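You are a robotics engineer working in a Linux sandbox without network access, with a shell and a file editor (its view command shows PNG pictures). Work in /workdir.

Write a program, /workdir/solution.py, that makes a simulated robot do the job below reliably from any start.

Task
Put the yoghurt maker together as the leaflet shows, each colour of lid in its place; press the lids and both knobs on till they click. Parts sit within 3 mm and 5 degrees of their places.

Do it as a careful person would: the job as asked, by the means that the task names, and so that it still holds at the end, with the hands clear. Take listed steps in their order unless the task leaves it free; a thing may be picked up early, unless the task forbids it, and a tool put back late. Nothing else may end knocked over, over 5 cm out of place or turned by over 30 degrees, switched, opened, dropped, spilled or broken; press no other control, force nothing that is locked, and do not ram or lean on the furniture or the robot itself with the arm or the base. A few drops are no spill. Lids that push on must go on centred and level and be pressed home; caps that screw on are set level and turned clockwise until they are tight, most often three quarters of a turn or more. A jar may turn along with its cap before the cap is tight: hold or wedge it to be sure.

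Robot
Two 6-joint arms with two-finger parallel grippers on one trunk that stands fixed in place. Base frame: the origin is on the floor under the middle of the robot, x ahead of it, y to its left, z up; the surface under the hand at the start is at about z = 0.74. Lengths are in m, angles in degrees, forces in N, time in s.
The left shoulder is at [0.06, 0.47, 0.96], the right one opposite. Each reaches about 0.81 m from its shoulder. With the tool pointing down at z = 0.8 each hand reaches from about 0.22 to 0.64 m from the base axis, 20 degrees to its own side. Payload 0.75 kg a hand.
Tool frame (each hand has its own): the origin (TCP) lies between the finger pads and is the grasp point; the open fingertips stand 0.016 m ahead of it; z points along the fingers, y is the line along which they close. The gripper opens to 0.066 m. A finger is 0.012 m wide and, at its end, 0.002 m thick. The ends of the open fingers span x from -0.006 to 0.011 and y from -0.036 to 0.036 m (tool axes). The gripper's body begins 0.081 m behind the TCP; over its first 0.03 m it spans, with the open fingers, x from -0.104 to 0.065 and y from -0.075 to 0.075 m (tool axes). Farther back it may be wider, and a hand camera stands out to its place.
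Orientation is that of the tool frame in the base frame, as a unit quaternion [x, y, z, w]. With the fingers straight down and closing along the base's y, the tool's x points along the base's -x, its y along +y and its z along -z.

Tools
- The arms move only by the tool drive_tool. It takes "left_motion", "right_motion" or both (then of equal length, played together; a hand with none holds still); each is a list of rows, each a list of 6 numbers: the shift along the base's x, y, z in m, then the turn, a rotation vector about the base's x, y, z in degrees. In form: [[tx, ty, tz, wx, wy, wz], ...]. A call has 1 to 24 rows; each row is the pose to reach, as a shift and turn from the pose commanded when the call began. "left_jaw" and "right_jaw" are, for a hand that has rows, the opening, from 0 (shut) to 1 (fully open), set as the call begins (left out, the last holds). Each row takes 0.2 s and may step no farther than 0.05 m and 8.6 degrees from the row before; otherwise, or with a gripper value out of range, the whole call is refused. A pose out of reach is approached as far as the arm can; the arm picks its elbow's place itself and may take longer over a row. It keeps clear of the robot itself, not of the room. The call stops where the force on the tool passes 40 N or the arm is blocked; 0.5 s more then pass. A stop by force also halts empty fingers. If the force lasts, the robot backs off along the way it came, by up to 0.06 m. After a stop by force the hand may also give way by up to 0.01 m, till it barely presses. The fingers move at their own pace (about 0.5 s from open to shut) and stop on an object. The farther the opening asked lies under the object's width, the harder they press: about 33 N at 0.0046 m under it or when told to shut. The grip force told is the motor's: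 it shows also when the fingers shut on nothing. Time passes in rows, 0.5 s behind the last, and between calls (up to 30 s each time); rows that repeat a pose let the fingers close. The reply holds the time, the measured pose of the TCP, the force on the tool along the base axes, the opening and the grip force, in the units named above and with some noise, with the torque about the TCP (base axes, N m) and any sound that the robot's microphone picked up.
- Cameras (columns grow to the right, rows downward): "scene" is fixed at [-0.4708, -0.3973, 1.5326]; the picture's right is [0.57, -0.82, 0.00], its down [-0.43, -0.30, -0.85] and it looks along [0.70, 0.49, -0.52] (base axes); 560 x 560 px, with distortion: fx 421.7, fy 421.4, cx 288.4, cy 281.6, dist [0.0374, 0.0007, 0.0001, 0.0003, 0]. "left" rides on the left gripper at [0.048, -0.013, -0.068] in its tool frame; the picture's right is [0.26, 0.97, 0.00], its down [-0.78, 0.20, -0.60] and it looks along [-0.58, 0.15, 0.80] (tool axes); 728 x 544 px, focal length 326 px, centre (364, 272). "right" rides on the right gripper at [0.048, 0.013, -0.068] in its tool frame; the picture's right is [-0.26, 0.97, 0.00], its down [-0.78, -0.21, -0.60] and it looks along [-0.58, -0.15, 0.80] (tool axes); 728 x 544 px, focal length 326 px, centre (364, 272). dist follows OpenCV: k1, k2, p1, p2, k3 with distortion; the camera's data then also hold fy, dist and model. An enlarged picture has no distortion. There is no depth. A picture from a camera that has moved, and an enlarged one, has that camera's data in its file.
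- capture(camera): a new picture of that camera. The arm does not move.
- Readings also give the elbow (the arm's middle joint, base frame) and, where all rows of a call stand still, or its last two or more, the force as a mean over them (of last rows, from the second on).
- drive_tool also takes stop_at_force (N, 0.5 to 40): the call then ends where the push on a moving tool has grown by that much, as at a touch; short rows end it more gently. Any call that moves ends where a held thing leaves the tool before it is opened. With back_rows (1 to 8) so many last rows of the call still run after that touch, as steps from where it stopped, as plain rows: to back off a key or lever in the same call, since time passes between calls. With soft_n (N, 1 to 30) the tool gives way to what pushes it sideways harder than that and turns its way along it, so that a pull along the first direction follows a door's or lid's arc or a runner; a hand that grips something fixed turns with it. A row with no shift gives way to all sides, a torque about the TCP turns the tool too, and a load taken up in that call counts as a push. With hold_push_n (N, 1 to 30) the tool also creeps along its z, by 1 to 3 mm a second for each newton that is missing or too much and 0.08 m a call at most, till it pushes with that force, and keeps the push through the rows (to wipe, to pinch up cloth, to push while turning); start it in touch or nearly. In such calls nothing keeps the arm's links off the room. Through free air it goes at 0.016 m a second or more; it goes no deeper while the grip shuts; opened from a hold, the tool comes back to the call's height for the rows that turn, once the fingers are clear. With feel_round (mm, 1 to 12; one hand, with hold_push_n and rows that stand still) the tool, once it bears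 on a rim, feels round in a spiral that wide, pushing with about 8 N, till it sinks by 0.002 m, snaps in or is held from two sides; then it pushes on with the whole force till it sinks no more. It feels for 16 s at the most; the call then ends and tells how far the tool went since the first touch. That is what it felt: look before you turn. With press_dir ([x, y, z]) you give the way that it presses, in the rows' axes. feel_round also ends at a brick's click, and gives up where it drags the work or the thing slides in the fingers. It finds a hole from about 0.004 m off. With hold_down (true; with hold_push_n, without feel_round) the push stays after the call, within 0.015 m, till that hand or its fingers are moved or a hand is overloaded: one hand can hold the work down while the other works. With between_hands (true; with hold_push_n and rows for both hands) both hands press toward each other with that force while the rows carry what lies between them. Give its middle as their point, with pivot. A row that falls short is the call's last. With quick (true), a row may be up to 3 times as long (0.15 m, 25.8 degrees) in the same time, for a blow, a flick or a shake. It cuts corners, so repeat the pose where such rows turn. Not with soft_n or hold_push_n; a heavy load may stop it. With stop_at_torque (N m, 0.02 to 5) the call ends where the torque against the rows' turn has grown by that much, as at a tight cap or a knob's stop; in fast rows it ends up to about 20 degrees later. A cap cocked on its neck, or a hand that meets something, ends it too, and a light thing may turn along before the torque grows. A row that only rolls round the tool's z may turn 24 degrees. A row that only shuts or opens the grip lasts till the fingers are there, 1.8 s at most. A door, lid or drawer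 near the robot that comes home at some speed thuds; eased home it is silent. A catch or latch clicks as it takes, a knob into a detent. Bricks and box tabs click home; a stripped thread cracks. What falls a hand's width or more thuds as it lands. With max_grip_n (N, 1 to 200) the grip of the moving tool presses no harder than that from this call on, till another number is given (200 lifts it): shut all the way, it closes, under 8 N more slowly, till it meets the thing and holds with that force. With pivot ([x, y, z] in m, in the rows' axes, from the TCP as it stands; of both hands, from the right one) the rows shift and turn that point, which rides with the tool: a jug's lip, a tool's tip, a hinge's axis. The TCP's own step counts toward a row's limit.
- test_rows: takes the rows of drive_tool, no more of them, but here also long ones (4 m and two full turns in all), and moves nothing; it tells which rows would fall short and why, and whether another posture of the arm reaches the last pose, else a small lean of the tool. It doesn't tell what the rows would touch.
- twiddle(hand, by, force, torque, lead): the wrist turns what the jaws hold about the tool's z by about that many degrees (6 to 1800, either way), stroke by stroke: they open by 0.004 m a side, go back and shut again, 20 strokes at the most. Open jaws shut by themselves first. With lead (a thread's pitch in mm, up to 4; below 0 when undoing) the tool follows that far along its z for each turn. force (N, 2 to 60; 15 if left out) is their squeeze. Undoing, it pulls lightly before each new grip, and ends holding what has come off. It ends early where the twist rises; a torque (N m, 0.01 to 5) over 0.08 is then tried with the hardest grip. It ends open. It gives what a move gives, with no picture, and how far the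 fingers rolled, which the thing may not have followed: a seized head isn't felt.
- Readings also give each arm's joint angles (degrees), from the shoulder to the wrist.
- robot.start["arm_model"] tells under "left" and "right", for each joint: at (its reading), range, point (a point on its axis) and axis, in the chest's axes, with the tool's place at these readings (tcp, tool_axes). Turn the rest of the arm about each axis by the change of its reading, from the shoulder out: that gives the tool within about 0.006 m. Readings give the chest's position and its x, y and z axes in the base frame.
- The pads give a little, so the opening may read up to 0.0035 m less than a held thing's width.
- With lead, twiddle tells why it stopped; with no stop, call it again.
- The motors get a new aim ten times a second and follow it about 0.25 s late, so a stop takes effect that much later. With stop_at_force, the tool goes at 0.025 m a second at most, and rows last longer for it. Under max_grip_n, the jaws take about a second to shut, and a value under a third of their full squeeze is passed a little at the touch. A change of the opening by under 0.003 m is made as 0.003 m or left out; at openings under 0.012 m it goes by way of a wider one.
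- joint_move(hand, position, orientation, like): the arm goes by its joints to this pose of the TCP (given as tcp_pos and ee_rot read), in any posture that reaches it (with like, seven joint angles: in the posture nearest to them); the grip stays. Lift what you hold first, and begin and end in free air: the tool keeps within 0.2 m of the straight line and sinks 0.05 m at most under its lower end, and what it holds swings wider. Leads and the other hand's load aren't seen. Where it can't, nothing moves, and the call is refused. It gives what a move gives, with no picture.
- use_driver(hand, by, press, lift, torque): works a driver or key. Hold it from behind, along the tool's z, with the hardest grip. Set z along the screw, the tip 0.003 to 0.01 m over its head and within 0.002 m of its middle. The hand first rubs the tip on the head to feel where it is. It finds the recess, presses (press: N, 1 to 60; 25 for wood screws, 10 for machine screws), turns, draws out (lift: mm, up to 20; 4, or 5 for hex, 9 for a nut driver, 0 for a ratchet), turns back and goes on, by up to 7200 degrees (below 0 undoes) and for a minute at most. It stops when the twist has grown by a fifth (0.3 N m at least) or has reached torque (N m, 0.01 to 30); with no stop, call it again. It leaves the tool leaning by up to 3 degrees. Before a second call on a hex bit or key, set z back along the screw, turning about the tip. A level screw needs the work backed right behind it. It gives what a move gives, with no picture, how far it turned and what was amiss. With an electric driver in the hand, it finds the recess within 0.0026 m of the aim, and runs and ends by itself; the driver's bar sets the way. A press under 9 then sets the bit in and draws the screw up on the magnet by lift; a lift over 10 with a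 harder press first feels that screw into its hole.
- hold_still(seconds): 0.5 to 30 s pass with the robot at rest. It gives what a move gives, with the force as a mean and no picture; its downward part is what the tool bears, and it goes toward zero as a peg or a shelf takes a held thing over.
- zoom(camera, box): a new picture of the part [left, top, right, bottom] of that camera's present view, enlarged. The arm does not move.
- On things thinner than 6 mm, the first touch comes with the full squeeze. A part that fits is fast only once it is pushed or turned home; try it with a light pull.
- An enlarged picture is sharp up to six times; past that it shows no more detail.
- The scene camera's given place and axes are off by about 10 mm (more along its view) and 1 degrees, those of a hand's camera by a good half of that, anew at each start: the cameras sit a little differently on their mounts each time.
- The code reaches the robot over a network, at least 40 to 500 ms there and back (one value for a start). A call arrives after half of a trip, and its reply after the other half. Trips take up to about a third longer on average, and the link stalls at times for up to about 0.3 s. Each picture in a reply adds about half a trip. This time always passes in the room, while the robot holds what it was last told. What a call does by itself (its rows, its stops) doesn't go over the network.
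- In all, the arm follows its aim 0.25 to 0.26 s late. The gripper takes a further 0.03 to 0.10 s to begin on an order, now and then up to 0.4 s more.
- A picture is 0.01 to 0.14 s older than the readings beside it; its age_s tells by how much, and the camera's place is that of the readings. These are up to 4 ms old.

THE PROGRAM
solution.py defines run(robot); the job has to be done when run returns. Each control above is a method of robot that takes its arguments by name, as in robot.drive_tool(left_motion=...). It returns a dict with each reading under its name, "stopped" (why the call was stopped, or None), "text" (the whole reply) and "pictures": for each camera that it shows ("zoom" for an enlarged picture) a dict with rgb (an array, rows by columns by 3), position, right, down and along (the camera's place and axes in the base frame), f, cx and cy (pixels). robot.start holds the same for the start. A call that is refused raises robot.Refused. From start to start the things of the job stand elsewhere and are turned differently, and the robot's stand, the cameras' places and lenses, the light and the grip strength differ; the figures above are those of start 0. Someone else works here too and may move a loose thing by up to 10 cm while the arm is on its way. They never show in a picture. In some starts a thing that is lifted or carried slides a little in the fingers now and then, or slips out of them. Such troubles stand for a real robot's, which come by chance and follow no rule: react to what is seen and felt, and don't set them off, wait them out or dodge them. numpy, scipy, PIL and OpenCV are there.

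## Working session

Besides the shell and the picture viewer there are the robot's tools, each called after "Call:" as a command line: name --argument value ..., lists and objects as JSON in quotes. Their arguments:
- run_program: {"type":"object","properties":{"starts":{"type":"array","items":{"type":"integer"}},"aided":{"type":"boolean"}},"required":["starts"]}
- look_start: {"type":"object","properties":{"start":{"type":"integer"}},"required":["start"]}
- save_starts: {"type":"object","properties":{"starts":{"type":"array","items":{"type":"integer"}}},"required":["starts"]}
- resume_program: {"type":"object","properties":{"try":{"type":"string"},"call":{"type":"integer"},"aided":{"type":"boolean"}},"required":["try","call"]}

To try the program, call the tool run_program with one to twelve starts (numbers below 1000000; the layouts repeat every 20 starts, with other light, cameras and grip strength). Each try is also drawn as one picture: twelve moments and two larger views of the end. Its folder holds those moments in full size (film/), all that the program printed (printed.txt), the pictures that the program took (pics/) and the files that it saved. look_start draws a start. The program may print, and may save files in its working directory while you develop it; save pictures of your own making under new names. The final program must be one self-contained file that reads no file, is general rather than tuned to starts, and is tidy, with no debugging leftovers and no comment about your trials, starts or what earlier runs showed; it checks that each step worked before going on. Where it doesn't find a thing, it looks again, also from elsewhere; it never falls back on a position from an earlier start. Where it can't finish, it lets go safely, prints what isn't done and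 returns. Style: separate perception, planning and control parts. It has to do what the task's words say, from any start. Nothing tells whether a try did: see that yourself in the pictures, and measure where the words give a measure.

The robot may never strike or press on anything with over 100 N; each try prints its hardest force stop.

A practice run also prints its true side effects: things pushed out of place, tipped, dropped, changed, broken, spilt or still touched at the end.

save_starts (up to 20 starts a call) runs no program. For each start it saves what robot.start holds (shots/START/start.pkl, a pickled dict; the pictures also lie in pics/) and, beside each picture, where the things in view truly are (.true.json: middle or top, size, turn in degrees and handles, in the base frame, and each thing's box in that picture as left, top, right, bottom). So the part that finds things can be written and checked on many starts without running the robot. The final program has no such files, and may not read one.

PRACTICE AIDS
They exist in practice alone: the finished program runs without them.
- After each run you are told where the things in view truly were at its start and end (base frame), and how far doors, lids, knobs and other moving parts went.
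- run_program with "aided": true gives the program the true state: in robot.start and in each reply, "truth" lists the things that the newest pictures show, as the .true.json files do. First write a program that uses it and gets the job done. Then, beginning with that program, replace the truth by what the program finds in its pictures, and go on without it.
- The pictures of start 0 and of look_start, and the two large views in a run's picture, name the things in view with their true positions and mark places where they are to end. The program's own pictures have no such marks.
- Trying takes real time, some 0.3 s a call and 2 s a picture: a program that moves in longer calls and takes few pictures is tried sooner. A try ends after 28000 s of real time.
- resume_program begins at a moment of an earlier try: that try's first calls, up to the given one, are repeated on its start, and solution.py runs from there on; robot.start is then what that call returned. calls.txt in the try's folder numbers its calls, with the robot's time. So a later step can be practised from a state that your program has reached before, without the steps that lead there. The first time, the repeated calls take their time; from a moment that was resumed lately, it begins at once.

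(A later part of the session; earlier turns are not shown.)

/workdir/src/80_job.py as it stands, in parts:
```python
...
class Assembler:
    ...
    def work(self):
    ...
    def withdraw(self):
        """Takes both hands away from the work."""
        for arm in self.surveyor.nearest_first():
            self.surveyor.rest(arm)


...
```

```bash
cd /workdir && cat src/80_job.py; cat dev/build.sh dev/resume.sh dev/harness.py; ls dev
```

```text
# ---------------------------------------------------------------------------
# Control: fetching and fitting the parts.
# ---------------------------------------------------------------------------

TOUCH = 24      # N; the joints' friction alone can read as two thirds of this


class Slip(Trouble):
    """A part has left the fingers."""


class Rethink(Exception):
    """A part is found lying otherwise than a leg was planned for."""


class Carry:
    """One leg's work for one arm: taking a part and setting it down again."""

    def __init__(self, surveyor, arm, leg):
        self.surveyor, self.world, self.arm, self.leg = surveyor, surveyor.world, arm, leg
        self.part, self.kind = leg.part, leg.part.kind
        self.headroom = 0 if is_upright(leg.part.pose) else TURNING_ROOM

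    @property
    def foot(self):
        return (self.arm.pose @ self.arm.held)[:3, 3]

    def holding(self, like, foot):
        return holding(self.arm.held, like, foot)

    def aloft(self, point):
        return np.r_[point[:2], self.world.travel_height() + self.headroom]

    def take(self):
        """Grasps and lifts the part."""
        self.grasp(self.sight_part(), self.part.pose)
        self.world.loose.remove(self.part)
        if is_upright(self.part.pose):
            self.world.add_spot(self.part.foot)
        self.lift()

    def sight_part(self):
        """Looks at the part from close above; gives the pose in which to grasp it."""
        world, arm, part, kind = self.world, self.arm, self.part, self.kind
        rise = sighting_rise(kind)
        high = max(world.travel_height() + 5 * MM - carry(self.leg.take, PINCH)[2], rise)
        self.surveyor.use(arm)
        self.surveyor.travel(arm, backed(self.leg.take, high), backed(self.leg.take, rise), rest=2,
                             opening=FULL_OPENING)
        view = arm.look()
        fit = fit_loose(view, part, world.screens(part))
        dbg('sighted',fit.support,fit.matched,(fit.pose[:3,3]-part.foot)/MM,fit.pose[2,3]/MM,colour_of(view,kind,fit.pose))
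        if not fit.good(0.45, 40) or colour_of(view, kind, fit.pose) != part.colour:
            world.deserted.append(part)
            raise Trouble(f"the {kind.name} has gone from its place")
        if self.surveyor.base_is_gone(view):
            raise Trouble("the base has gone from its place")
        change, part.pose = fit.pose @ inverse(part.pose), fit.pose
        if length(turn_vector(change[:3, :3])) > 25 * DEG:
            raise Rethink
        return change @ self.leg.take

    def grasp(self, goal, pose):
        """Lowers the open fingers to the goal, and shuts them on the part that has this pose."""
        arm, kind = self.arm, self.kind
        above = backed(goal, kind.height - kind.tips + 6 * MM)
        for _ in range(3):
            arm.move(above, pace=0.015, opening=wide_for(kind))
            dbg('above',(carry(above,PINCH)-carry(arm.pose,PINCH))/MM)
            arm.aim(PINCH, carry(above, PINCH), 2.5 * MM, above)
            arm.move(goal, pace=0.012, stop_at_force=TOUCH)
            dbg('down',(carry(goal,PINCH)-carry(arm.pose,PINCH))/MM)
            arm.settle(goal, PINCH, 1.4 * MM)
            dbg('settled',(carry(goal,PINCH)-carry(arm.pose,PINCH))/MM)
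            if length(carry(goal, PINCH) - carry(arm.pose, PINCH)) < 3.5 * MM:
                break
        else:
            self.world.snags.extend(carry(arm.pose, finger_sections(arm.opening)[:, 0].mean(1)))
            raise Trouble(f"something keeps the fingers from the {kind.name}")
        arm.set_opening(0)
        dbg('gripped',arm.opening/MM,arm.reply[arm.side+'_grip_force'])
        if abs(arm.opening - kind.width) > 4 * MM:
            raise Trouble(f"the fingers missed the {kind.name}")
        arm.held = inverse(arm.pose) @ pose
        arm.held[1, 3] = 0

    def lift(self):
        self.arm.rise(self.arm.held[:3, 3], self.aloft(self.foot)[2])
        self.check_grip()

    def check_grip(self):
        if self.arm.opening < self.kind.width / 2:
            self.arm.held = None
            raise Slip(f"the {self.kind.name} has slipped from the fingers")

    def look_over(self, like, foot, target):
        """Brings the part near this foot, to where the camera sees the target, and measures how
        the part lies in the fingers. Gives the picture, and the part as a screen in it."""
        arm = self.arm
        over = self.holding(like, self.aloft(foot))
        self.surveyor.use(arm)
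        self.surveyor.travel(arm, overlook(arm.model, self.world, over, target), rest=2)
        self.check_grip()
        view = arm.look()
        for doubt in (1, 3):
            fit = fit_held(view, self.kind, arm.held, doubt)
            dbg('held',fit.support,fit.matched,difference(inverse(view.tool)@fit.pose,arm.held)/np.repeat([MM,DEG],3),arm.opening/MM)
            if fit.good(0.5 if doubt == 1 else 0.4, 30):
                arm.held = inverse(view.tool) @ fit.pose
                break
        return view, [(self.kind.shape, view.tool @ arm.held)]

    def put_down(self, like, spot):
        arm = self.arm
        if self.surveyor.base_is_gone(*self.look_over(like, spot, spot)):
            self.surveyor.find_base_again()
            raise Trouble("the base has gone from its place")
        arm.move(self.holding(like, self.aloft(spot)))
        self.check_grip()
        arm.move(self.holding(like, spot + 10 * MM * UP), stop_at_force=TOUCH)
        if self.foot[2] < spot[2] + 20 * MM:
            arm.move(self.holding(like, spot - 1 * MM * UP), pace=0.006)
        for _ in range(2):
            if 1 * MM < self.foot[2] - spot[2] < 10 * MM:
                arm.dip(arm.held[:3, 3], spot[2] - 1 * MM)
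        dbg('put',(self.foot-spot)/MM,np.array(arm.reply[arm.side+'_wrist_force']))
        self.check_grip()
        if self.foot[2] > spot[2] + 5 * MM:
            raise Trouble(f"something is in the way under the {self.kind.name}")
        self.part.pose = resting(arm.pose @ arm.held, np.r_[self.foot[:2], spot[2]])
        self.world.loose.append(self.part)
        self.let_go()

    def let_go(self):
        """Opens the fingers and draws them up clear of everything."""
        arm = self.arm
        arm.held = None
        arm.set_opening(max(wide_for(self.kind), arm.opening))
        arm.rise(PINCH, self.world.travel_height() + 8 * MM)

    def give_up(self):
        """Leaves the hand empty and clear; a part that it still holds is set down first."""
        places = parking_places(self.world, self.leg) if self.arm.held is not None else ()
        for like, spot in islice(places, 4):
            with suppress(Trouble):
                self.lift()
                return self.put_down(like, spot)
            if self.arm.held is None:
                break
        self.let_go()


class Fitting(Carry):
    """A carry that ends with the part home in its seat."""

    PUSHES = (30, 35, 35)       # N, till the part clicks
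    NUDGES = [(0, 0, 0)] * 3 + [1.5 * MM * level(angle * DEG) for angle in (0, 180, 90, 270)]

    def __init__(self, surveyor, arm, leg, seat):
        super().__init__(surveyor, arm, leg)
        self.seat = seat

    def clicked(self):
        return "snap" in self.arm.sounds

    def insert(self):
        """Sets the part into its seat and lets go. One that slips out may have fallen into it."""
        self.arm.sounds = ""
        with suppress(Slip):
            for nudge in self.NUDGES:
                home = self.sight_seat() + nudge
                if self.enter(home) and self.push_home(home):
                    break
                self.lift()
            else:
                raise Trouble(f"the {self.seat.name} does not go in")
        self.seat.filled = True
        self.let_go()

    def sight_seat(self):
        """Looks at the seat past the held part; gives the point for the part's foot."""
        world, seat = self.world, self.seat
        view, screens = self.look_over(self.leg.leave, world.foot_of(seat), world.aim_for(seat))
        if not self.surveyor.track_base(view, screens):
            self.surveyor.find_base_again()
            raise Trouble("the base has gone from its place")
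        if tilt_of(self.leg.leave @ self.arm.held) > 8 * DEG:
            raise Trouble(f"the {self.kind.name} has turned in the fingers")
        if seat.under:
            foot = world.foot_of(seat.under)
            fit = fit_in_play(view, seat.under.kind, foot, screens + world.screens(seat.under))
            dbg('under',fit.support,fit.matched,(fit.pose[:3,3]-foot)/MM)
            if fit.good(0.55, 40):
                return world.foot_of(seat) + flat(fit.pose[:3, 3] - foot)
        return world.foot_of(seat)

    def enter(self, home):
        """Lowers the part into the mouth of its seat, and tells whether it went in."""
        arm, point, mouth = self.arm, self.arm.held[:3, 3], home + self.kind.lead * UP
        slope = arm.model.levers(arm.joints, point)[Arm.SHOULDER[0]]
        top, near, hover = (self.holding(self.leg.leave, place) for place in (
            self.aloft(home), mouth + 15 * MM * UP, mouth + 7 * MM * slope / slope[2]))
        arm.move(top, near)
        self.check_grip()
        for _ in range(4):
            arm.move(hover, pace=0.01)
            if 3.5 * MM < self.foot[2] - mouth[2] < 11 * MM:
                break
        dbg('hover',(self.foot-home)/MM)
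        arm.aim(point, mouth, 0.6 * MM, hover)
        dbg('aimed',(self.foot-home)/MM,tilt_of(arm.pose@arm.held)/DEG)
        arm.dip(point, mouth[2] - 5.5 * MM)
        dbg('dipped',(self.foot-home)/MM,tilt_of(arm.pose@arm.held)/DEG,np.array(arm.reply[arm.side+'_wrist_force']))
        if self.foot[2] > mouth[2] - 3 * MM:
            arm.press(shifted(arm.pose, -2 * MM * UP), point, 6)
            dbg('urged',(self.foot-home)/MM,tilt_of(arm.pose@arm.held)/DEG,np.array(arm.reply[arm.side+'_wrist_force']))
        self.check_grip()
        return self.foot[2] < mouth[2] - 2.5 * MM or self.clicked()

    def push_home(self, home):
        """Presses the part till it clicks, or eases it down; tells whether it is to stay."""
        arm, kind = self.arm, self.kind
        for force in self.PUSHES if kind.clicks else (4, 8):
            off = flat(self.foot - home)
            off = unit(off) * min(length(off), kind.play + 1.2 * MM)
            goal = self.holding(arm.pose, home + off - 1 * MM * UP)
            arm.press(goal, carry(arm.held, kind.tips * UP), force)
            dbg('pressed',force,(self.foot-home)/MM,tilt_of(arm.pose@arm.held)/DEG,np.array(arm.reply[arm.side+'_wrist_force']),arm.opening/MM)
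            if self.clicked() if kind.clicks else self.foot[2] < home[2] + 2 * MM:
                return True
        return self.foot[2] < home[2] + 0.45 * kind.lead

    def confirm(self):
        """Makes sure by sight that the part is home. One that has not clicked or stands proud
        is pressed with the fingertips; one that has missed its seat is fitted anew."""
        world, seat, kind = self.world, self.seat, self.kind
        for force in (*self.PUSHES, None):
            pose = self.surveyor.inspect(self.arm, seat)
            if pose is None:
                break
            if world.sits(seat, pose) and (self.clicked() or not kind.clicks or force is None):
                return
            if force is None:
                break
            if kind.clicks and (self.clicked() or world.offset(seat, pose)[2] < kind.lead / 2):
                self.press_top(pose, force)
            else:
                seat.filled = False
                self.grasp_again(pose)
                self.lift()
                self.insert()
        if not self.clicked():
            seat.filled = False
            raise Trouble(f"the {seat.name} is not in its place")

    def press_top(self, pose, force):
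        """Presses on the middle of the part with the shut fingers."""
        arm, rotation = self.arm, self.leg.leave[:3, :3]
        tip, top = lowest_tip(rotation), carry(pose, self.kind.height * UP)
        high, hover, low = (pose_of(place - rotation @ tip, rotation)
                            for place in (self.aloft(top), top + 6 * MM * UP, top - 1 * MM * UP))
        self.surveyor.travel(arm, high, opening=0)
        arm.move(hover, pace=0.01)
        arm.aim(tip, top, 1.5 * MM, hover)
        arm.press(low, tip, force)
        arm.move(high)

    def grasp_again(self, pose):
        """Grasps the part where it is seen on the base."""
        middle = self.kind.tips * UP
        goal = shifted(self.leg.leave, carry(pose, middle) - middle - self.world.foot_of(self.seat))
        high = self.aloft(carry(goal, PINCH)) + 15 * MM * UP
        self.surveyor.travel(self.arm, shifted(goal, high - carry(goal, PINCH)))
        self.grasp(goal, pose)

    def centre_dome(self):
        """Slides the dome by its knob to the middle of the play that it has on the base."""
        world, arm = self.world, self.arm
        for _ in range(5):
            pose = self.surveyor.inspect(arm, world.dome)
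            if pose is None or length(flat(world.offset(world.dome, pose))) < 1.5 * MM:
                return
            home = world.foot_of(self.seat)
            dbg('NOTE centring',world.offset(world.dome,pose)/MM)
            self.grasp_again(standing(home + flat(world.offset(world.dome, pose))))
            arm.settle(self.holding(arm.pose, home), arm.held[:3, 3], 0.6 * MM)
            self.let_go()


class Assembler:
    """Brings the parts to their seats, one at a time and in the leaflet's order."""

    LEGS = 7
    SETBACKS = 7        # in a row

    def __init__(self, robot):
        self.robot, self.world = robot, World()
        self.surveyor = Surveyor(robot, self.world)
        self.arms = {arm.model: arm for arm in self.surveyor.arms}
        self.last_taken = []    # where the last part was to be taken

    def assemble(self):
        self.surveyor.read_leaflet(self.surveyor.calibrate())
        self.surveyor.find_box()
        self.surveyor.survey()
        self.work()

    def work(self):
        setbacks = 0
        while empty := self.world.next_seats():
            try:
                self.fill(next_seat(self.arms, self.world, empty))
                setbacks = 0
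            except Trouble as trouble:
                dbg('TROUBLE',trouble)
                setbacks += 1
                if setbacks > self.SETBACKS:
                    raise Failure(str(trouble)) from trouble
                print(f"Looking again: {trouble}.")
                self.surveyor.find_base_again()
                self.surveyor.survey(*self.last_taken)

    def fill(self, seat):
        """Brings a part to the seat, by way of the table where one grasp will not do."""
        for _ in range(self.LEGS):
            leg = righting_leg(self.arms, self.world) or plan_leg(self.arms, self.world, seat)
            if leg is None:
                break
            self.last_taken = [leg.part.foot]
            job = Fitting(self.surveyor, self.arms[leg.model], leg, seat)
            dbg('=====',seat.name,seat.colour,job.arm.side,'tilt',TILTS[leg.tilt]/DEG if leg.tilt is not None else 'TURN','from',leg.part.foot/MM,'spot',leg.spot)
            try:
                job.take()
                if leg.spot is not None:
                    job.put_down(leg.leave, leg.spot)
                    continue
                job.insert()
                job.confirm()
                if seat is self.world.handle:
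                    job.centre_dome()
                return
            except Rethink:
                job.give_up()
            except (Trouble, Failure, self.robot.Refused):
                job.give_up()
                raise
        raise Trouble(f"no way was found to fit the {seat.name}")

    def withdraw(self):
        """Takes both hands away from the work."""
        for arm in self.surveyor.nearest_first():
            self.surveyor.rest(arm)


def run(robot):
    assembler = Assembler(robot)
    mishaps = (Trouble, Failure, robot.Refused)
    try:
        assembler.assemble()
        print("The yoghurt maker is put together.")
    except mishaps as mishap:
        left = ", ".join(seat.name for seat in assembler.world.seats if not seat.filled)
        print(f"Stopped: {mishap}. Not fitted: {left}.")
    with suppress(*mishaps):
        assembler.withdraw()
#!/bin/bash
# usage: dev/build.sh [extra files]  -> solution.py with the harness
cd /workdir; cat src/*.py "$@" dev/harness.py > solution.py; python3 -m py_compile solution.py && wc -l solution.py
#!/bin/bash
# usage: dev/resume.sh RUN CALL [extra] -> solution.py that goes on from the saved state (then resume_program try=RUN call=CALL)
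cd /workdir; python3 - "$1" "$2" > /tmp/resume.py <<'PY'
import sys,glob,base64
d=glob.glob(f'runs/{sys.argv[1]}*')[0];b=open(f'{d}/state_{sys.argv[2]}.pkl','rb').read()
print(f'''
def run(robot):
    import base64
    A=_load(base64.b64decode({base64.b64encode(b)!r}),robot)
    for arm in A.arms.values():arm.note(robot.start)
    A.work()
''')
PY
dev/build.sh /tmp/resume.py "${@:3}"

# ---- development harness (not part of the final program) ----
import pickle as _pickle, time as _time, traceback as _tb
_LOG=[];_FITS=[];_OUT=open('log.txt','w');_STATE=dict(t=0,n=0,truth={},pic=None)
def dbg(*a):
    _OUT.write(f"[{_STATE['n']:4d} {_STATE['t']:6.1f}] "+' '.join(np.array2string(np.asarray(x),precision=2,suppress_small=True,max_line_width=200) if isinstance(x,np.ndarray) else f'{x:.2f}' if isinstance(x,float) else str(x) for x in a)+'\n');_OUT.flush()
_SEEN=[]
def _watch():
    # reports loose things that are tilted or stand where none of their kind was before
    for t in _STATE['truth']:
        c=np.array(t['centre']);tl=t.get('tilt',0)
        if not any(n==t['name'] and np.linalg.norm(c-p)<.004 and abs(tl-l)<4 for n,p,l in _SEEN):
            _SEEN.append((t['name'],c,tl))
            if _STATE['n']>58 and (c[2]<.81 or tl>5) or 'maker'==t['name'][-5:]:dbg('      truth',t['name'],c*1e3,'tilt',tl,'yaw',t['yaw'])
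class _Spy:
    def __init__(s,robot):
        s._r=robot;s.start=robot.start;s.Refused=robot.Refused;s._rec('start',{},robot.start)
    def _rec(s,name,k,r):
        q={a:b for a,b in r.items() if a!='pictures'};q['pictures']={}
        for c,p in r.get('pictures',{}).items():
            p['id']=(len(_LOG),c);q['pictures'][c]=dict(p,rgb=cv2.imencode('.png',p['rgb'],[cv2.IMWRITE_PNG_COMPRESSION,1])[1])
        _STATE['n']=len(_LOG);_STATE['t']=r.get('t',_STATE['t']);_LOG.append(dict(name=name,k=k,r=q))
        if 'truth' in r:
            T=r['truth'];_STATE['truth']=T if isinstance(T,list) else T['things']
        if name!='start':
            extra=[l for l in r.get('text','').split('\n') if l and not l.startswith(('stops so far','t:','left_','right_','chest','left j','right j','head pan'))]
            _watch()
            if name!='capture' and (extra or r.get('stopped')):dbg("   >>",name,[l.replace("the force on the tool changed by as much as was asked; the commanded pose now lies on the row's line, as far along as the tool got","touch") for l in extra])
    def __getattr__(s,name):
        def f(**k):
            r=getattr(s._r,name)(**k);s._rec(name,k,r);return r
        return f
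_vinit=View.__init__
def _vi(self,picture,camera):_vinit(self,picture,camera);self.id=picture.get('id')
View.__init__=_vi
_ofit=EdgeFitter.fit
def _fit(self,*a,**k):
    f=_ofit(self,*a,**k);v=self.view
    _FITS.append(dict(id=v.id,camera=v.camera,covered=np.packbits(v.covered) if not _FITS or _FITS[-1]['id']!=v.id else None,shape=vars(self.shape),expected=self.expected,twists=self.twists,screens=[(vars(a),b) for a,b in self.screens],fit=vars(f),n=_STATE['n']))
    return f
EdgeFitter.fit=_fit
_run=run
def run(robot):
    t0=_time.time()
    try:_run(_Spy(robot))
    except Exception:
        dbg(_tb.format_exc());print(_tb.format_exc()[-1200:])
    finally:
        import resource;dbg('real',_time.time()-t0,'cpu',_time.process_time(),'MB',resource.getrusage(0).ru_maxrss//1024);_pickle.dump((_LOG,_FITS),open('log.pkl','wb'))

# checkpoints: the Assembler's state is pickled before each fill, for resume_program
_ofill=Assembler.fill
def _fill(self,seat):
    import io
    f=io.BytesIO();_dump(self,f);open(f"state_{_STATE['n']}.pkl",'wb').write(f.getvalue())
    return _ofill(self,seat)
def _dump(obj,f):
    class P(_pickle.Pickler):
        def persistent_id(s,o):
            if isinstance(o,_Spy):return 'robot'
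            if isinstance(o,Kind):return 'K'+o.name
            if isinstance(o,type) and globals().get(o.__name__) is o and o.__module__==__name__:return 'C'+o.__name__
            if isinstance(o,dict) and 'text' in o:return 'reply'
    P(f,2).dump(obj)
def _load(path,robot):
    class U(_pickle.Unpickler):
        def persistent_load(s,i):
            if i=='robot':return robot
            if i=='reply':return robot.start
            if i[0]=='C':return globals()[i[1:]]
            return [k for k in globals().values() if isinstance(k,Kind) and k.name==i[1:]][0]
    import io
    return U(io.BytesIO(path)).load()
Assembler.fill=_fill
build.sh
harness.py
resume.sh
sub.py
```

```bash
cd /workdir && ls runs/019_start13/state_* && cat w/core.py w/sum.py && cat w/p1.py && tail -40 runs/019_start13/log.txt | cut -c1-220
```

```text
runs/019_start13/state_1026.pkl
runs/019_start13/state_107.pkl
runs/019_start13/state_1091.pkl
runs/019_start13/state_1156.pkl
runs/019_start13/state_1221.pkl
runs/019_start13/state_1286.pkl
runs/019_start13/state_1309.pkl
runs/019_start13/state_137.pkl
runs/019_start13/state_1378.pkl
runs/019_start13/state_1443.pkl
runs/019_start13/state_1508.pkl
runs/019_start13/state_1573.pkl
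runs/019_start13/state_231.pkl
runs/019_start13/state_369.pkl
runs/019_start13/state_392.pkl
runs/019_start13/state_420.pkl
runs/019_start13/state_440.pkl
runs/019_start13/state_466.pkl
runs/019_start13/state_506.pkl
runs/019_start13/state_571.pkl
runs/019_start13/state_58.pkl
runs/019_start13/state_636.pkl
runs/019_start13/state_701.pkl
runs/019_start13/state_766.pkl
runs/019_start13/state_831.pkl
runs/019_start13/state_896.pkl
runs/019_start13/state_90.pkl
runs/019_start13/state_961.pkl
import glob,sys,pickle
for _f in sorted(glob.glob('/workdir/src/*.py')):
    exec(compile(open(_f).read(),_f,'exec'))
from mont import mont
np.set_printoptions(precision=2,suppress=True,linewidth=200)
def campose(pic): return pose_of(pic['position'],Rotation.from_matrix(np.column_stack([pic['right'],pic['down'],pic['along']])).as_matrix())
def dark_mask(v,thr=19):
    m=(v.lab[...,0]<thr).astype(np.uint8)
    m=cv2.morphologyEx(m,cv2.MORPH_OPEN,np.ones((13,13),np.uint8))
    n,l=cv2.connectedComponents(m);keep=set(l[-1])|set(l[:,0])|set(l[:,-1]);keep.discard(0)
    return cv2.dilate(np.isin(l,list(keep)).astype(np.uint8),np.ones((15,15),np.uint8))>0
def draw(v,shape,pose,im=None,col=(0,255,0),screens=()):
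    im=v.rgb.copy() if im is None else im
    f=EdgeFitter(v,shape,pose,np.eye(6),screens,spacing=6)
    for u in f.samples(np.zeros(6))[1]: cv2.circle(im,(int(u[0]*16),int(u[1]*16)),12,col,-1,cv2.LINE_AA,4)
    return im
def load(run):
    import os
    d=sorted(glob.glob(f'/workdir/runs/{run}*'))[0] if not os.path.isdir(run) else run
    L,F=pickle.load(open(d+'/log.pkl','rb'));return d,L,F
def getpic(L,id):
    p=L[id[0]]['r']['pictures'][id[1]];return dict(p,rgb=cv2.imdecode(p['rgb'],1),id=id)
def mkview(L,id,camera,covered=None):
    v=View(getpic(L,id),camera);v.id=id
    if covered is not None: v.covered=covered if covered.dtype==bool else np.unpackbits(covered)[:v.height*v.width].reshape(v.height,v.width)>0
    return v
def dbg(*a):print(*[np.round(x,2) if isinstance(x,(np.ndarray,float)) else x for x in a])
def state(run,call):
    import io
    class U(pickle.Unpickler):
        def persistent_load(s,i):
            if i in('robot','reply'):return None
            if i[0]=='C':return globals()[i[1:]]
            return [k for k in globals().values() if isinstance(k,Kind) and k.name==i[1:]][0]
    return U(open(glob.glob(f'/workdir/runs/{run}*')[0]+f'/state_{call}.pkl','rb')).load()
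import sys,glob,re
# short account of runs: troubles, odd readings, truth of tilted things
for run in sys.argv[1:]:
  for d in sorted(glob.glob(f'/workdir/runs/{run}*')):
    L=open(d+'/log.txt').read().split('\n');print('#####',d.split('/')[-1],L[-2])
    cur='';n=dict(hover=0,pressed=0,urged=0,seated=0,legs=0,snap=0);shown=None
    for l in L:
        if '=====' in l:cur=l;n['legs']+=1
        for k in ('hover','pressed','urged','seated'):n[k]+=f'] {k} ' in l
        n['snap']+='heard: snap' in l
        odd='TROUBLE' in l or 'Traceback' in l or 'Error' in l or ('>>' in l and 'heard: snap' not in l) or 'NOTE' in l
        m=re.search(r'truth (.*) \[.*tilt (\d+)',l)
        if m and int(m[2])>7:odd=True
        if '] seated' in l and not l.endswith('True') or '] seated' in l and 'None' in l:odd=True
        m=re.search(r'\] (held|sighted|base|seated \w*) ?([\d.]+) (\d+)',l)
        if m and float(m[2])<{'base':.45}.get(m[1],.55):odd=True
        if odd:
            if shown!=cur:print(cur[:110]);shown=cur
            print('    ',l[:150])
    print('  ',n)
from core import *
import json,time
def dbg(*a):pass
import core;core.dbg=dbg
def true_world(s):
    T=json.load(open(f'shots/{s}/pics/000_scene.true.json'))['things'];st=pickle.load(open(f'shots/{s}/start.pkl','rb'))
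    w=World();mk=[t for t in T if t['name']=='yoghurt maker'][0];a=(mk['yaw']+90)*DEG
    w.base=standing(np.r_[mk['centre'][:2],.74]+.022*level(a),a);w.leaflet=pose_of(w.base[:3,3]+[0.13,0,0],LEAFLET_LEAN)
    P=np.array([t['centre'] for t in T if t['name']=='jar lid']);x0,y1=P[:,0].min(),P[:,1].max()
    for t in T:
        if t['name']=='stoneware jar':w.loose.append(Part(JAR,standing(np.r_[t['centre'][:2],t['foot_top_z'][0]]),'terracotta'))
        if 'dome' in t['name']:w.loose.append(Part(DOME,standing(np.r_[t['centre'][:2],.74]),'clear'))
    for (i,j),k,c in [((0,0),TIMER_KNOB,'black'),((2,0),DOME_KNOB,'green'),((0,1),LID,'red'),((0,2),LID,'yellow'),((0,3),LID,'blue'),((1,0),LID,'red'),((1,1),LID,'yellow'),((1,2),LID,'white'),((1,3),LID,'blue')]:
        w.loose.append(Part(k,standing([x0+.07*i,y1-.07*j,TRAY]),c))
    for seat,c in zip(w.lids,['white','yellow','red','yellow','blue','red','blue']):seat.colour=c
    w.spots=[np.array([x,y,TABLE]) for x in np.arange(x0-.03,x0+.2,.015) for y in np.arange(y1+.05+.033,.3,.015)]
    return st,w
if __name__=='__main__':
  for s in map(int,sys.argv[1:]):
    st,w=true_world(s);M=[ArmModel(st,h) for h in('left','right')];out=[];t0=time.time()
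    for step in w.steps:
        while not all(x.filled for x in step):
            seat=next_seat(M,w,[x for x in step if not x.filled]);o=''
            for k in range(4):
                leg=plan_leg(M,w,seat)
                if leg is None:o+='NONE';seat.filled=True;break
                sw=wrapped(bearing(-leg.leave[:3,0])-leg.model.heading_to(leg.leave[:3,3]))/DEG
                gap=w.hand_gaps(leg.leave,wide_for(seat.kind),leg.part).min()/MM
                o+=f"{'LR'[M.index(leg.model)]}{TILTS[leg.tilt]/DEG:.0f}"+'!'*int((~leg.model.reaches(np.array([leg.take,leg.leave]))).sum())+(f"/{gap:.0f}" if leg.spot is None else '>')
                w.spots.append(leg.part.foot.copy())
                if leg.spot is None:w.loose.remove(leg.part);seat.filled=True;break
                leg.part.pose=standing(leg.spot)
            else:seat.filled=True
            out.append(o)
        out.append('|')
    print(s,' '.join(out),round(time.time()-t0))
[1508 2680.3] part dome knob green [ 463.09 -150.22  746.01] 0.94
[1508 2680.3] part dome clear [457.25 323.36 740.09] 0.90
[1508 2680.3] part lid yellow [ 392.71 -219.67  745.75] 0.83
[1508 2680.3] part lid red [ 393.21 -149.42  745.55] 0.80
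[1508 2680.3] part lid blue [ 391.45 -360.27  745.75] 0.78
[1508 2680.3] part lid yellow [ 321.6  -289.76  746.4 ] 0.77
[1508 2680.3] part lid white [ 392.08 -289.97  745.63] 0.76
[1508 2680.3] part lid red [ 322.52 -219.47  745.34] 0.71
[1508 2680.3] part lid blue [ 321.48 -359.95  745.57] 0.68
[1508 2680.3] TROUBLE no way was found to fit the jar 4
[1510 2698.6] base 0.68 1094 [ 0.2  -0.32 -0.39 -0.01 -0.01 -0.01]
[1531 2725.1] part dome clear [457.67 322.6  739.75] 0.87
[1531 2725.1] part dome knob green [ 462.98 -150.24  746.1 ] 0.87
[1531 2725.1] part lid red [ 393.58 -149.39  745.84] 0.78
[1531 2725.1] part lid yellow [ 392.76 -219.63  746.27] 0.75
[1531 2725.1] part lid white [ 392.99 -290.09  745.39] 0.73
[1531 2725.1] part lid blue [ 392.01 -360.38  745.69] 0.71
[1531 2725.1] part lid red [ 533.9  -144.96  743.59] 0.71
[1531 2725.1] part lid blue [ 322.15 -359.9   745.12] 0.59
[1531 2725.1] part lid yellow [ 322.41 -289.35  745.93] 0.58
[1552 2759.7] part dome knob green [ 463.03 -150.43  746.12] 0.91
[1552 2759.7] part dome clear [457.48 322.87 740.05] 0.89
[1552 2759.7] part lid red [ 393.65 -149.55  745.9 ] 0.78
[1552 2759.7] part lid yellow [ 393.1  -219.49  746.23] 0.78
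[1552 2759.7] part lid white [ 392.69 -290.35  746.1 ] 0.73
[1552 2759.7] part lid blue [ 391.67 -360.38  746.63] 0.71
[1552 2759.7] part lid red [ 323.24 -219.14  745.3 ] 0.66
[1552 2759.7] part lid blue [ 322.15 -359.9   745.12] 0.59
[1552 2759.7] part lid yellow [ 322.45 -289.53  746.2 ] 0.58
[1573 2800.1] part dome knob green [ 463.02 -150.29  746.07] 0.91
[1573 2800.1] part dome clear [457.26 323.27 740.03] 0.89
[1573 2800.1] part lid yellow [ 392.69 -219.69  745.84] 0.88
[1573 2800.1] part lid blue [ 391.2  -360.1   745.94] 0.84
[1573 2800.1] part lid red [ 393.24 -149.57  745.67] 0.83
[1573 2800.1] part lid white [ 392.02 -290.04  745.73] 0.78
[1573 2800.1] part lid yellow [ 321.88 -289.72  745.73] 0.74
[1573 2800.1] part lid red [ 322.65 -219.49  745.29] 0.74
[1573 2800.1] part lid blue [ 321.56 -359.89  745.53] 0.72
[1573 2800.1] TROUBLE no way was found to fit the jar 4
[1575 2818.9] real 3177.52 cpu 731.10 MB 827
```

```bash
cd /workdir && time python3 w/p1.py 0 5 13 16 2>&1 | tail -30 | cut -c1-250
```

```text
0 L16/4 | R0>L20/10 R20/10 R0>L12/10 R0>L8/2 R16/3 R0>L0/10 R36>L8/2 | R0>L20/5 R20/7 R0>L8/6 R0>L4/7 R16/5 R0>L0/6 R0>L4/6 | L8/14 | R4>L4/11 | 17
5 R4/4 | R36/10 R0>L24/10 R28/8 R20/10 R12/8 R16>L8/10 R24/3 | R36/8 R0>L20/7 R28/5 R20/7 R12/8 R16>L4/5 R20/5 | L24/14 | R28/11 | 15
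13 R4/4 | R24/10 R0>L20/10 R24/4 R8/10 R8/8 R0>L0/10 R24/4 | R24/7 R0>L16/7 R0>L12/8 R8/5 R8/4 R0>L4/7 R20/5 | L12/14 | R24/11 | 15
16 R8/4 | R28/10 R0>L16/10 R12/10 R24/3 R8/4 R0>L4/10 R24/4 | R28/6 R0>L12/6 R8/7 R0>L8/6 R8/4 R0>L4/6 R20/4 | L12/14 | R24/11 | 15
real	1m2.955s
user	1m2.985s
sys	0m0.066s
```

```bash
cd /workdir && grep -n "=====\|TROUBLE\|truth" runs/019_start13/log.txt | head -50 | cut -c1-200
```

```text
1:[   1    3.3]       truth yoghurt maker [451.  32. 768.] tilt 0 yaw -95.00
38:[  58  100.4] ===== timer knob black right tilt 4.00 from [ 322.4  -149.53  743.52] spot None
60:[  90  153.2] ===== jar 7 terracotta right tilt 24.00 from [ 630.82 -254.89  741.46] spot None
72:[ 103  176.9]       truth stoneware jar [526.  -7. 801.] tilt 0 yaw 5.00
76:[ 107  180.7] ===== jar 2 terracotta right tilt 0.00 from [ 462.31 -220.17  746.18] spot [ 0.31 -0.05  0.74]
83:[ 113  193.1]       truth stoneware jar [ 456. -222.  777.] tilt 0 yaw -179.00
85:[ 114  194.2] TROUBLE the jar has slipped from the fingers
102:[ 137  224.2] ===== jar 2 terracotta right tilt 0.00 from [ 532.76 -220.58  746.05] spot [ 0.31 -0.05  0.74]
111:[ 153  259.6]       truth stoneware jar [311. -51. 781.] tilt 0 yaw -160.00
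112:[ 154  260.8]       truth stoneware jar [310. -51. 771.] tilt 0 yaw -160.00
114:[ 156  263.2] ===== jar 2 terracotta left tilt 16.00 from [303.96 -49.69 740.  ] spot None
121:[ 165  281.2]       truth stoneware jar [246. -39. 763.] tilt 90 yaw -97.00
123:[ 166  282.2] TROUBLE the jar has slipped from the fingers
167:[ 231  388.6] ===== jar 2 terracotta right tilt 0.00 from [ 531.78 -290.55  746.15] spot [ 0.3  -0.05  0.74]
177:[ 248  436.6]       truth stoneware jar [242. -43. 763.] tilt 90 yaw -96.00
178:[ 248  436.6] ===== jar 2 terracotta left tilt 16.00 from [303.18 -49.63 739.79] spot None
190:[ 272  471.4]       truth stoneware jar [529.  60. 808.] tilt 6 yaw -129.00
192:[ 273  474.8]       truth stoneware jar [529.  60. 803.] tilt 7 yaw -129.00
195:[ 275  479.1]       truth stoneware jar [527.  61. 880.] tilt 8 yaw -129.00
196:[ 276  480.7]       truth stoneware jar [465.  80. 887.] tilt 9 yaw -125.00
200:[ 287  491.1]       truth stoneware jar [527.  61. 808.] tilt 10 yaw -119.00
205:[ 294  502.5]       truth stoneware jar [531.  56. 880.] tilt 9 yaw -119.00
206:[ 295  504.1]       truth stoneware jar [474.  70. 875.] tilt 7 yaw -118.00
209:[ 297  505.6]       truth stoneware jar [474.  71. 883.] tilt 7 yaw -118.00
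212:[ 301  514.7]       truth stoneware jar [310. -51. 785.] tilt 1 yaw -141.00
214:[ 304  518.7] TROUBLE the jar has turned in the fingers
258:[ 369  625.2] ===== jar 2 terracotta left tilt 16.00 from [302.25 -48.61 739.59] spot None
270:[ 388  673.5]       truth stoneware jar [531.  58. 801.] tilt 1 yaw -118.00
274:[ 392  677.1] ===== jar 1 terracotta right tilt 24.00 from [ 531.73 -360.57  745.79] spot None
286:[ 416  712.7]       truth stoneware jar [473.  30. 801.] tilt 0 yaw -167.00
290:[ 420  716.4] ===== jar 6 terracotta right tilt 8.00 from [ 461.62 -360.47  745.9 ] spot None
301:[ 435  739.3]       truth stoneware jar [467. -35. 808.] tilt 0 yaw -155.00
303:[ 436  742.7]       truth stoneware jar [467. -35. 801.] tilt 0 yaw -155.00
307:[ 440  746.1] ===== jar 5 terracotta right tilt 8.00 from [ 448.38 -222.25  745.99] spot None
318:[ 461  773.3]       truth stoneware jar [413.   1. 808.] tilt 0 yaw 141.00
320:[ 462  776.5]       truth stoneware jar [413.   1. 803.] tilt 1 yaw 141.00
324:[ 466  779.9] ===== jar 3 terracotta right tilt 0.00 from [ 463.19 -289.94  744.6 ] spot [ 0.3  -0.05  0.74]
333:[ 480  805.5]       truth stoneware jar [309. -45. 784.] tilt 1 yaw -144.00
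335:[ 483  809.4] ===== jar 3 terracotta left tilt 4.00 from [301.98 -48.53 739.81] spot None
346:[ 501  837.2]       truth stoneware jar [478.  95. 805.] tilt 1 yaw -132.00
348:[ 502  840.4]       truth stoneware jar [479.  93. 801.] tilt 0 yaw -132.00
352:[ 506  844.0] TROUBLE no way was found to fit the jar 4
381:[ 571  949.9] TROUBLE no way was found to fit the jar 4
410:[ 636 1070.8] TROUBLE no way was found to fit the jar 4
439:[ 701 1191.7] TROUBLE no way was found to fit the jar 4
468:[ 766 1315.3] TROUBLE no way was found to fit the jar 4
497:[ 831 1439.0] TROUBLE no way was found to fit the jar 4
526:[ 896 1559.1] TROUBLE no way was found to fit the jar 4
555:[ 961 1677.2] TROUBLE no way was found to fit the jar 4
584:[1026 1796.7] TROUBLE no way was found to fit the jar 4
```

```bash
cd /workdir && python3 - <<'E'
p='dev/resume.sh';s=open(p).read()
s=s.replace("    A.work()\n","    vars(A).setdefault('last_taken',[]);vars(A.world).setdefault('snags',deque(maxlen=6))\n    globals().get('before',lambda A:0)(A)\n    A.work()\n    A.withdraw()\n")
open(p,'w').write(s)
E
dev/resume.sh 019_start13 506
```

```text
2388 solution.py
```

Call:
resume_program --try "019_start13" --call 506 --aided true

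```text
start 13: the program ran to its end; ended at 1364 s after 335 calls; force stops 1, the hardest at 40 N; side effects: none; picture: runs/020_start13/film.png
truly, at the start (base frame, m): yoghurt maker middle [0.451, 0.032, 0.768], turned -95.0 degrees; stoneware jar middle [0.54, -0.29, 0.777], turned 180.0 degrees; stoneware jar middle [0.54, -0.36, 0.777], turned 180.0 degrees; stoneware jar middle [0.47, -0.29, 0.777], turned 180.0 degrees; stoneware jar middle [0.47, -0.36, 0.777], turned 180.0 degrees; stoneware jar middle [0.54, -0.22, 0.777], turned 180.0 degrees; stoneware jar middle [0.47, -0.22, 0.777], turned 180.0 degrees; stoneware jar middle [0.639, -0.254, 0.771], turned -19.0 degrees; yoghurt maker dome middle [0.463, 0.324, 0.775], turned -80.0 degrees; jar lid middle [0.4, -0.29, 0.752], turned 180.0 degrees; jar lid middle [0.33, -0.22, 0.752], turned 180.0 degrees; jar lid middle [0.4, -0.36, 0.752], turned 180.0 degrees; jar lid middle [0.33, -0.29, 0.752], turned 180.0 degrees; jar lid middle [0.4, -0.15, 0.752], turned 180.0 degrees; jar lid middle [0.4, -0.22, 0.752], turned 180.0 degrees; jar lid middle [0.33, -0.36, 0.752], turned 180.0 degrees
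truly, at the end (base frame, m): yoghurt maker middle [0.451, 0.031, 0.768], turned -95.0 degrees; stoneware jar middle [0.532, 0.058, 0.801], turned -118.0 degrees; stoneware jar middle [0.472, 0.03, 0.801], turned -167.0 degrees; stoneware jar middle [0.477, 0.094, 0.801], turned -132.0 degrees; stoneware jar middle [0.467, -0.036, 0.801], turned -156.0 degrees; stoneware jar middle [0.42, 0.066, 0.801], turned 70.0 degrees; stoneware jar middle [0.414, 0.002, 0.801], turned 141.0 degrees; stoneware jar middle [0.526, -0.008, 0.801], turned 5.0 degrees; yoghurt maker dome middle [0.472, 0.029, 0.823], turned -105.0 degrees; jar lid middle [0.472, 0.03, 0.828], turned -130.0 degrees; jar lid middle [0.477, 0.094, 0.828], turned -128.0 degrees; jar lid middle [0.526, -0.008, 0.828], turned -174.0 degrees; jar lid middle [0.42, 0.066, 0.828], turned -134.0 degrees; jar lid middle [0.467, -0.036, 0.828], turned -177.0 degrees; jar lid middle [0.532, 0.058, 0.828], turned -122.0 degrees; jar lid middle [0.414, 0.002, 0.828], turned -153.0 degrees
Looking again: no way was found to fit the jar 4.
```

```bash
cd /workdir && head -90 runs/020_start13/log.txt | cut -c1-220; python3 w/sum.py 020
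```

```text
[   0  844.1] TROUBLE no way was found to fit the jar 4
[   1  845.9]       truth yoghurt maker [451.  31. 768.] tilt 0 yaw -95.00
[   2  845.9] base 0.67 1079 [-0.21  0.25  0.06  0.01 -0.02 -0.02]
[  23  872.4] part dome clear [457.49 322.65 739.74] 0.91
[  23  872.4] part dome knob green [ 463.   -150.15  745.92] 0.88
[  23  872.4] part lid red [ 393.47 -149.46  745.91] 0.76
[  23  872.4] part lid white [ 391.78 -290.54  745.7 ] 0.74
[  23  872.4] part lid yellow [ 392.68 -219.65  746.2 ] 0.74
[  23  872.4] part lid blue [ 391.9  -360.52  745.87] 0.70
[  23  872.4] part lid red [ 323.13 -219.13  745.63] 0.69
[  23  872.4] part lid yellow [ 322.19 -289.45  746.37] 0.61
[  23  872.4] part lid blue [ 322.   -360.05  745.35] 0.57
[  23  872.4] bar [234.5 -44.  767. ] 0.00 [[(0.62, 76), (0.71, 52), (0.7, 28)], [(0.82, 71), (0.94, 32), (0.86, 37)]]
[  23  872.4] bar [197. 106. 767.] 90.00 [[(0.39, 17)], [(0.21, 22)]]
[  23  872.4] bar [ 195.5 -140.   767. ] 90.00 [[(0.29, 17)], [(0.32, 27)]]
[  23  872.4] bar [605.  650.5 767. ] 0.00 [[(0.4, 22), (0.39, 11)], [(0.34, 27), (0.23, 9)]]
[  23  872.4] ===== jar 4 terracotta right tilt TURN from [266.56 -46.65 763.16] spot [ 0.45 -0.39  0.77]
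[  26  889.7] sighted 0.83 135 [-0.98  0.06 -1.65] 761.51 terracotta
[  26  889.7] mind 0.00 0
[  27  891.4] above [ 1.55 -0.03  3.71]
[  28  893.3] down [2.63 1.92 4.1 ]
[  33  897.8] settled [0.39 1.58 0.6 ]
[  34  899.3] gripped 45.00 31.90
[  37  906.5] held 0.64 105 [ 0.37  0.2   0.88  0.08 -0.44  0.  ] 45.00
[  37  906.5] mind 0.78 18
[  40  913.9] put [ 0.37 -0.79  0.25] [ 0.3 -0.8  6.8]
[  42  916.5] ===== jar 4 terracotta right tilt TURN from [ 448.15 -386.65  769.74] spot [ 0.59 -0.08  0.74]
[  43  920.7]    >> drive_tool ['right hand out of reach, approached as far as the arm can: row 15 (row 15: joint 2, 5 at its end (1 is at the shoulder); short by 0.016 m and 1.0 degrees)', 'stopped in row 16 (right hand
[  44  920.7] sighted 0.76 150 [ 1.5  -0.47 -0.36] 769.38 terracotta
[  44  920.7] mind 0.00 0
[  45  923.0] above [1.41 1.19 1.7 ]
[  46  925.7] down [-0.12  0.26  1.64]
[  47  926.6] settled [ 0.09  0.36 -0.7 ]
[  48  928.1] gripped 45.00 31.60
[  52  937.9] held 0.73 180 [ 0.48 -0.   -0.75 -0.21  0.66  0.  ] 44.60
[  52  937.9] mind 0.71 403
[  57  949.8] put [1.57 3.18 1.22] [-7.1 -4.3  6.4]
[  59  952.3] ===== jar 4 terracotta right tilt 28.00 from [591.57 -76.82 740.  ] spot None
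[  61  955.1] sighted 0.81 213 [-0.98  0.01  0.73] 740.73 terracotta
[  61  955.1] mind 0.78 170
[  62  957.0] above [-0.14 -1.41  1.96]
[  63  959.1] down [2.39 0.8  1.41]
[  64  959.9] settled [-0.78 -0.75 -0.51]
[  65  961.4] gripped 44.00 32.30
[  68  965.6] held 0.80 196 [-0.29  0.16 -0.37  0.08 -0.18  0.  ] 44.00
[  68  965.6] base 0.77 549 [ 0.13 -0.54 -0.15 -0.06 -0.07 -0.13]
[  71  970.6] hover [ 2.59  0.84 18.32]
[  72  971.4] aimed [ 1.4   1.5  18.55] 0.16
[  73  972.4]       truth stoneware jar [420.  66. 808.] tilt 1 yaw 70.00
[  73  972.4] dipped [ 0.06 -0.38  6.85] 1.07 [ -6.  -11.    0.2]
[  74  975.5]       truth stoneware jar [420.  66. 801.] tilt 0 yaw 70.00
[  74  975.5] pressed 4 [ 0.49 -0.51 -0.37] 0.17 [ 3.6  4.9 -1. ] 44.00
[  78  979.4] base 0.63 966 [ 0.01  0.28 -0.3   0.02 -0.2   0.18]
[  78  979.4] seated  0.77 129 [ 0.27 -0.54 -0.18] 0.53 terracotta True
[  78  979.4] ===== lid of jar 7 blue right tilt 24.00 from [ 391.9  -360.52  745.87] spot None
[  80  985.7] sighted 0.95 186 [1.61 0.73 0.79] 746.66 blue
[  80  985.7] mind 0.64 107
[  81  987.8] above [-2.54  0.57 -0.5 ]
[  82  989.2] down [-2.39 -0.93 -0.05]
[  85  991.5] settled [ 0.14 -0.98  0.43]
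[  86  993.0] gripped 47.70 32.20
[  89  998.4] held 0.98 149 [-0.81 -0.19  0.06 -0.04 -4.02 -0.  ] 47.70
[  89  998.4] base 0.69 676 [ 0.07  0.34 -0.17 -0.09 -0.18 -0.38]
[  89  998.4] under 0.87 124 [0.42 0.73 0.16]
[  91 1001.6] hover [ 0.48  1.57 13.82]
[  97 1006.3] aimed [ 0.63  0.62 14.12] 0.25
[  98 1007.3] dipped [-0.29 -0.79  2.98] 1.02 [-12.8 -13.1   3.3]
[  99 1010.3]    >> drive_tool ['heard: snap']
[  99 1010.3] pressed 30 [-0.41 -0.57 -0.13] 0.31 [-13.1 -13.3  -0.8] 47.70
[ 103 1013.9] base 0.59 761 [-0.34  0.42  0.   -0.08 -0.19 -0.08]
[ 103 1013.9] seated snap 0.92 187 [-0.17  0.29  0.61] 0.23 blue True
[ 103 1013.9] ===== lid of jar 2 yellow right tilt 0.00 from [ 392.68 -219.65  746.2 ] spot [ 0.3  -0.05  0.74]
[ 105 1018.9] sighted 0.79 163 [ 0.67 -0.28  0.49] 746.69 yellow
[ 105 1018.9] mind 0.78 88
[ 106 1021.0] above [1.17 0.32 4.26]
[ 107 1022.2] down [1.81 2.01 2.13]
[ 112 1026.9] settled [ 0.36  0.23 -0.03]
[ 113 1028.4] gripped 47.70 31.80
[ 116 1032.5] held 0.94 169 [ 0.7  -0.26 -0.1   0.21  0.54 -0.  ] 47.70
[ 116 1032.5] mind 0.76 348
[ 118 1039.2]       truth jar lid [308. -47. 758.] tilt 0 yaw -157.00
[ 119 1040.5]       truth jar lid [308. -47. 747.] tilt 1 yaw -157.00
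[ 119 1040.5] put [ 0.53  2.04 -0.07] [1.2 3.2 5.5]
[ 121 1043.3] ===== lid of jar 2 yellow left tilt 16.00 from [302.51 -46.4  739.65] spot None
[ 124 1051.8] sighted 0.94 227 [-0.53  0.48  0.52] 740.18 yellow
[ 124 1051.8] mind 0.90 66
[ 125 1053.9] above [0.42 0.75 3.11]
[ 126 1055.2] down [-0.47 -0.17  1.92]
[ 131 1060.0] settled [ 0.4  -1.35  1.79]
[ 132 1061.5] gripped 47.40 31.60
##### 020_start13 [ 335 1364.0] real 752.15 cpu 48.39 MB 301

     [   0  844.1] TROUBLE no way was found to fit the jar 4
[  42  916.5] ===== jar 4 terracotta right tilt TURN from [ 448.15 -386.65  769.74] spot [ 0.59 -0.08  0.74]
     [  43  920.7]    >> drive_tool ['right hand out of reach, approached as far as the arm can: row 15 (row 15: joint 2, 5 at its end (1 is at the shoulde
   {'hover': 11, 'pressed': 11, 'urged': 3, 'seated': 11, 'legs': 14, 'snap': 8}
```

View /workdir/runs/020_start13/film.png

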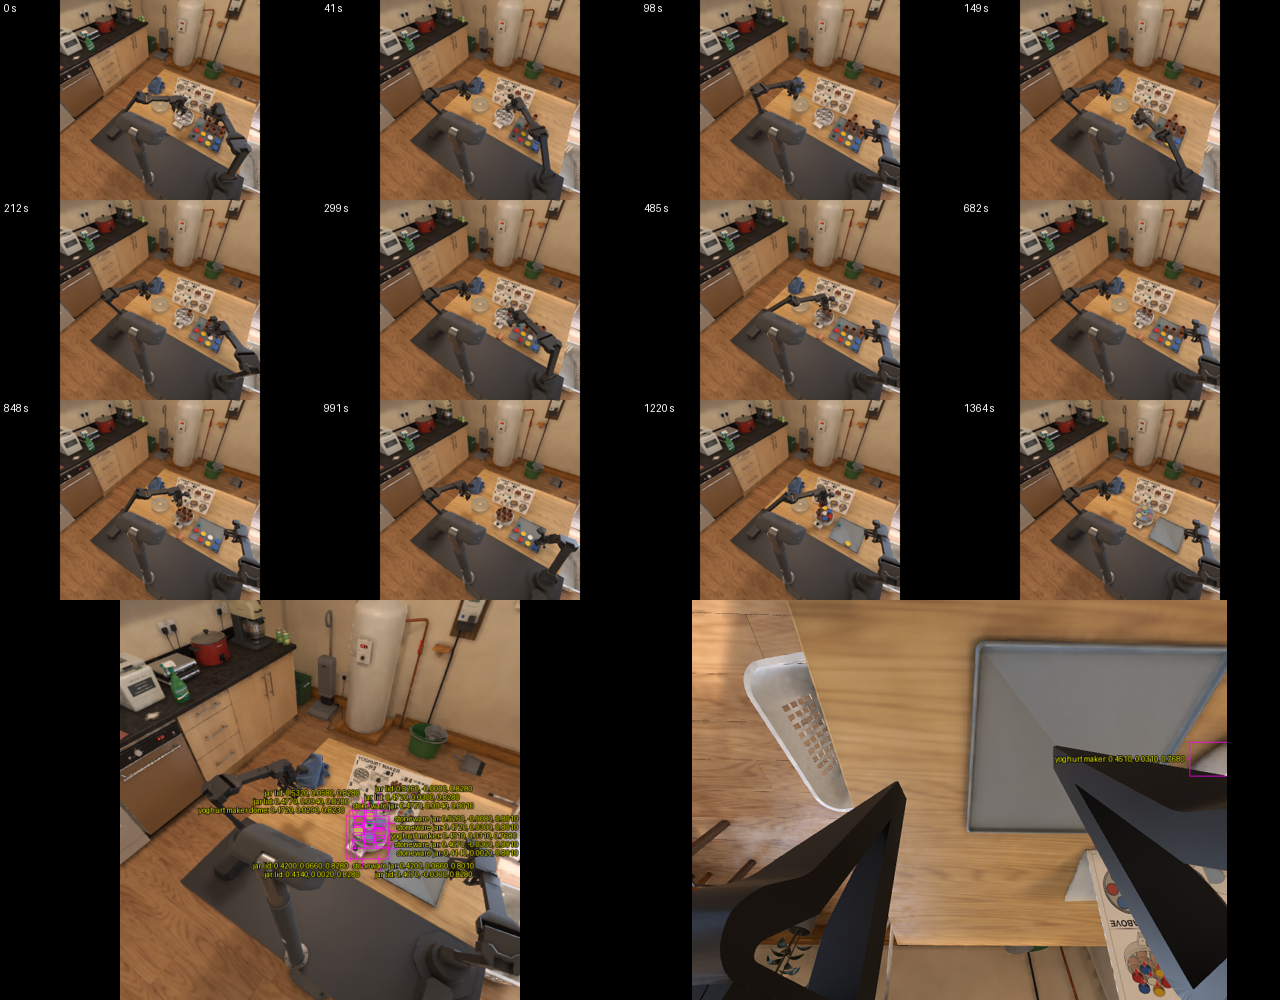

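```bash
cd /workdir && tail -qn1 runs/019_*/log.txt; dev/build.sh; df -h /workdir | tail -1; free -m
```

```text
[1575 2818.9] real 3177.52 cpu 731.10 MB 827
[ 696 1218.9] real 1533.96 cpu 114.71 MB 577
[ 781 1634.8] real 1937.97 cpu 268.24 MB 540
[ 624 1081.9] real 1383.74 cpu 96.32 MB 561
[ 704 1296.7] real 1685.82 cpu 111.19 MB 574
[ 492  865.8] real 1143.66 cpu 85.17 MB 621
[ 516  843.6] real 1118.14 cpu 90.51 MB 565
2378 solution.py
/dev/vda        252G  6.2G   76G   8% /
               total        used        free      shared  buff/cache   available
Mem:            3984         377        3571          13         266        3606
Swap:              0           0           0
```

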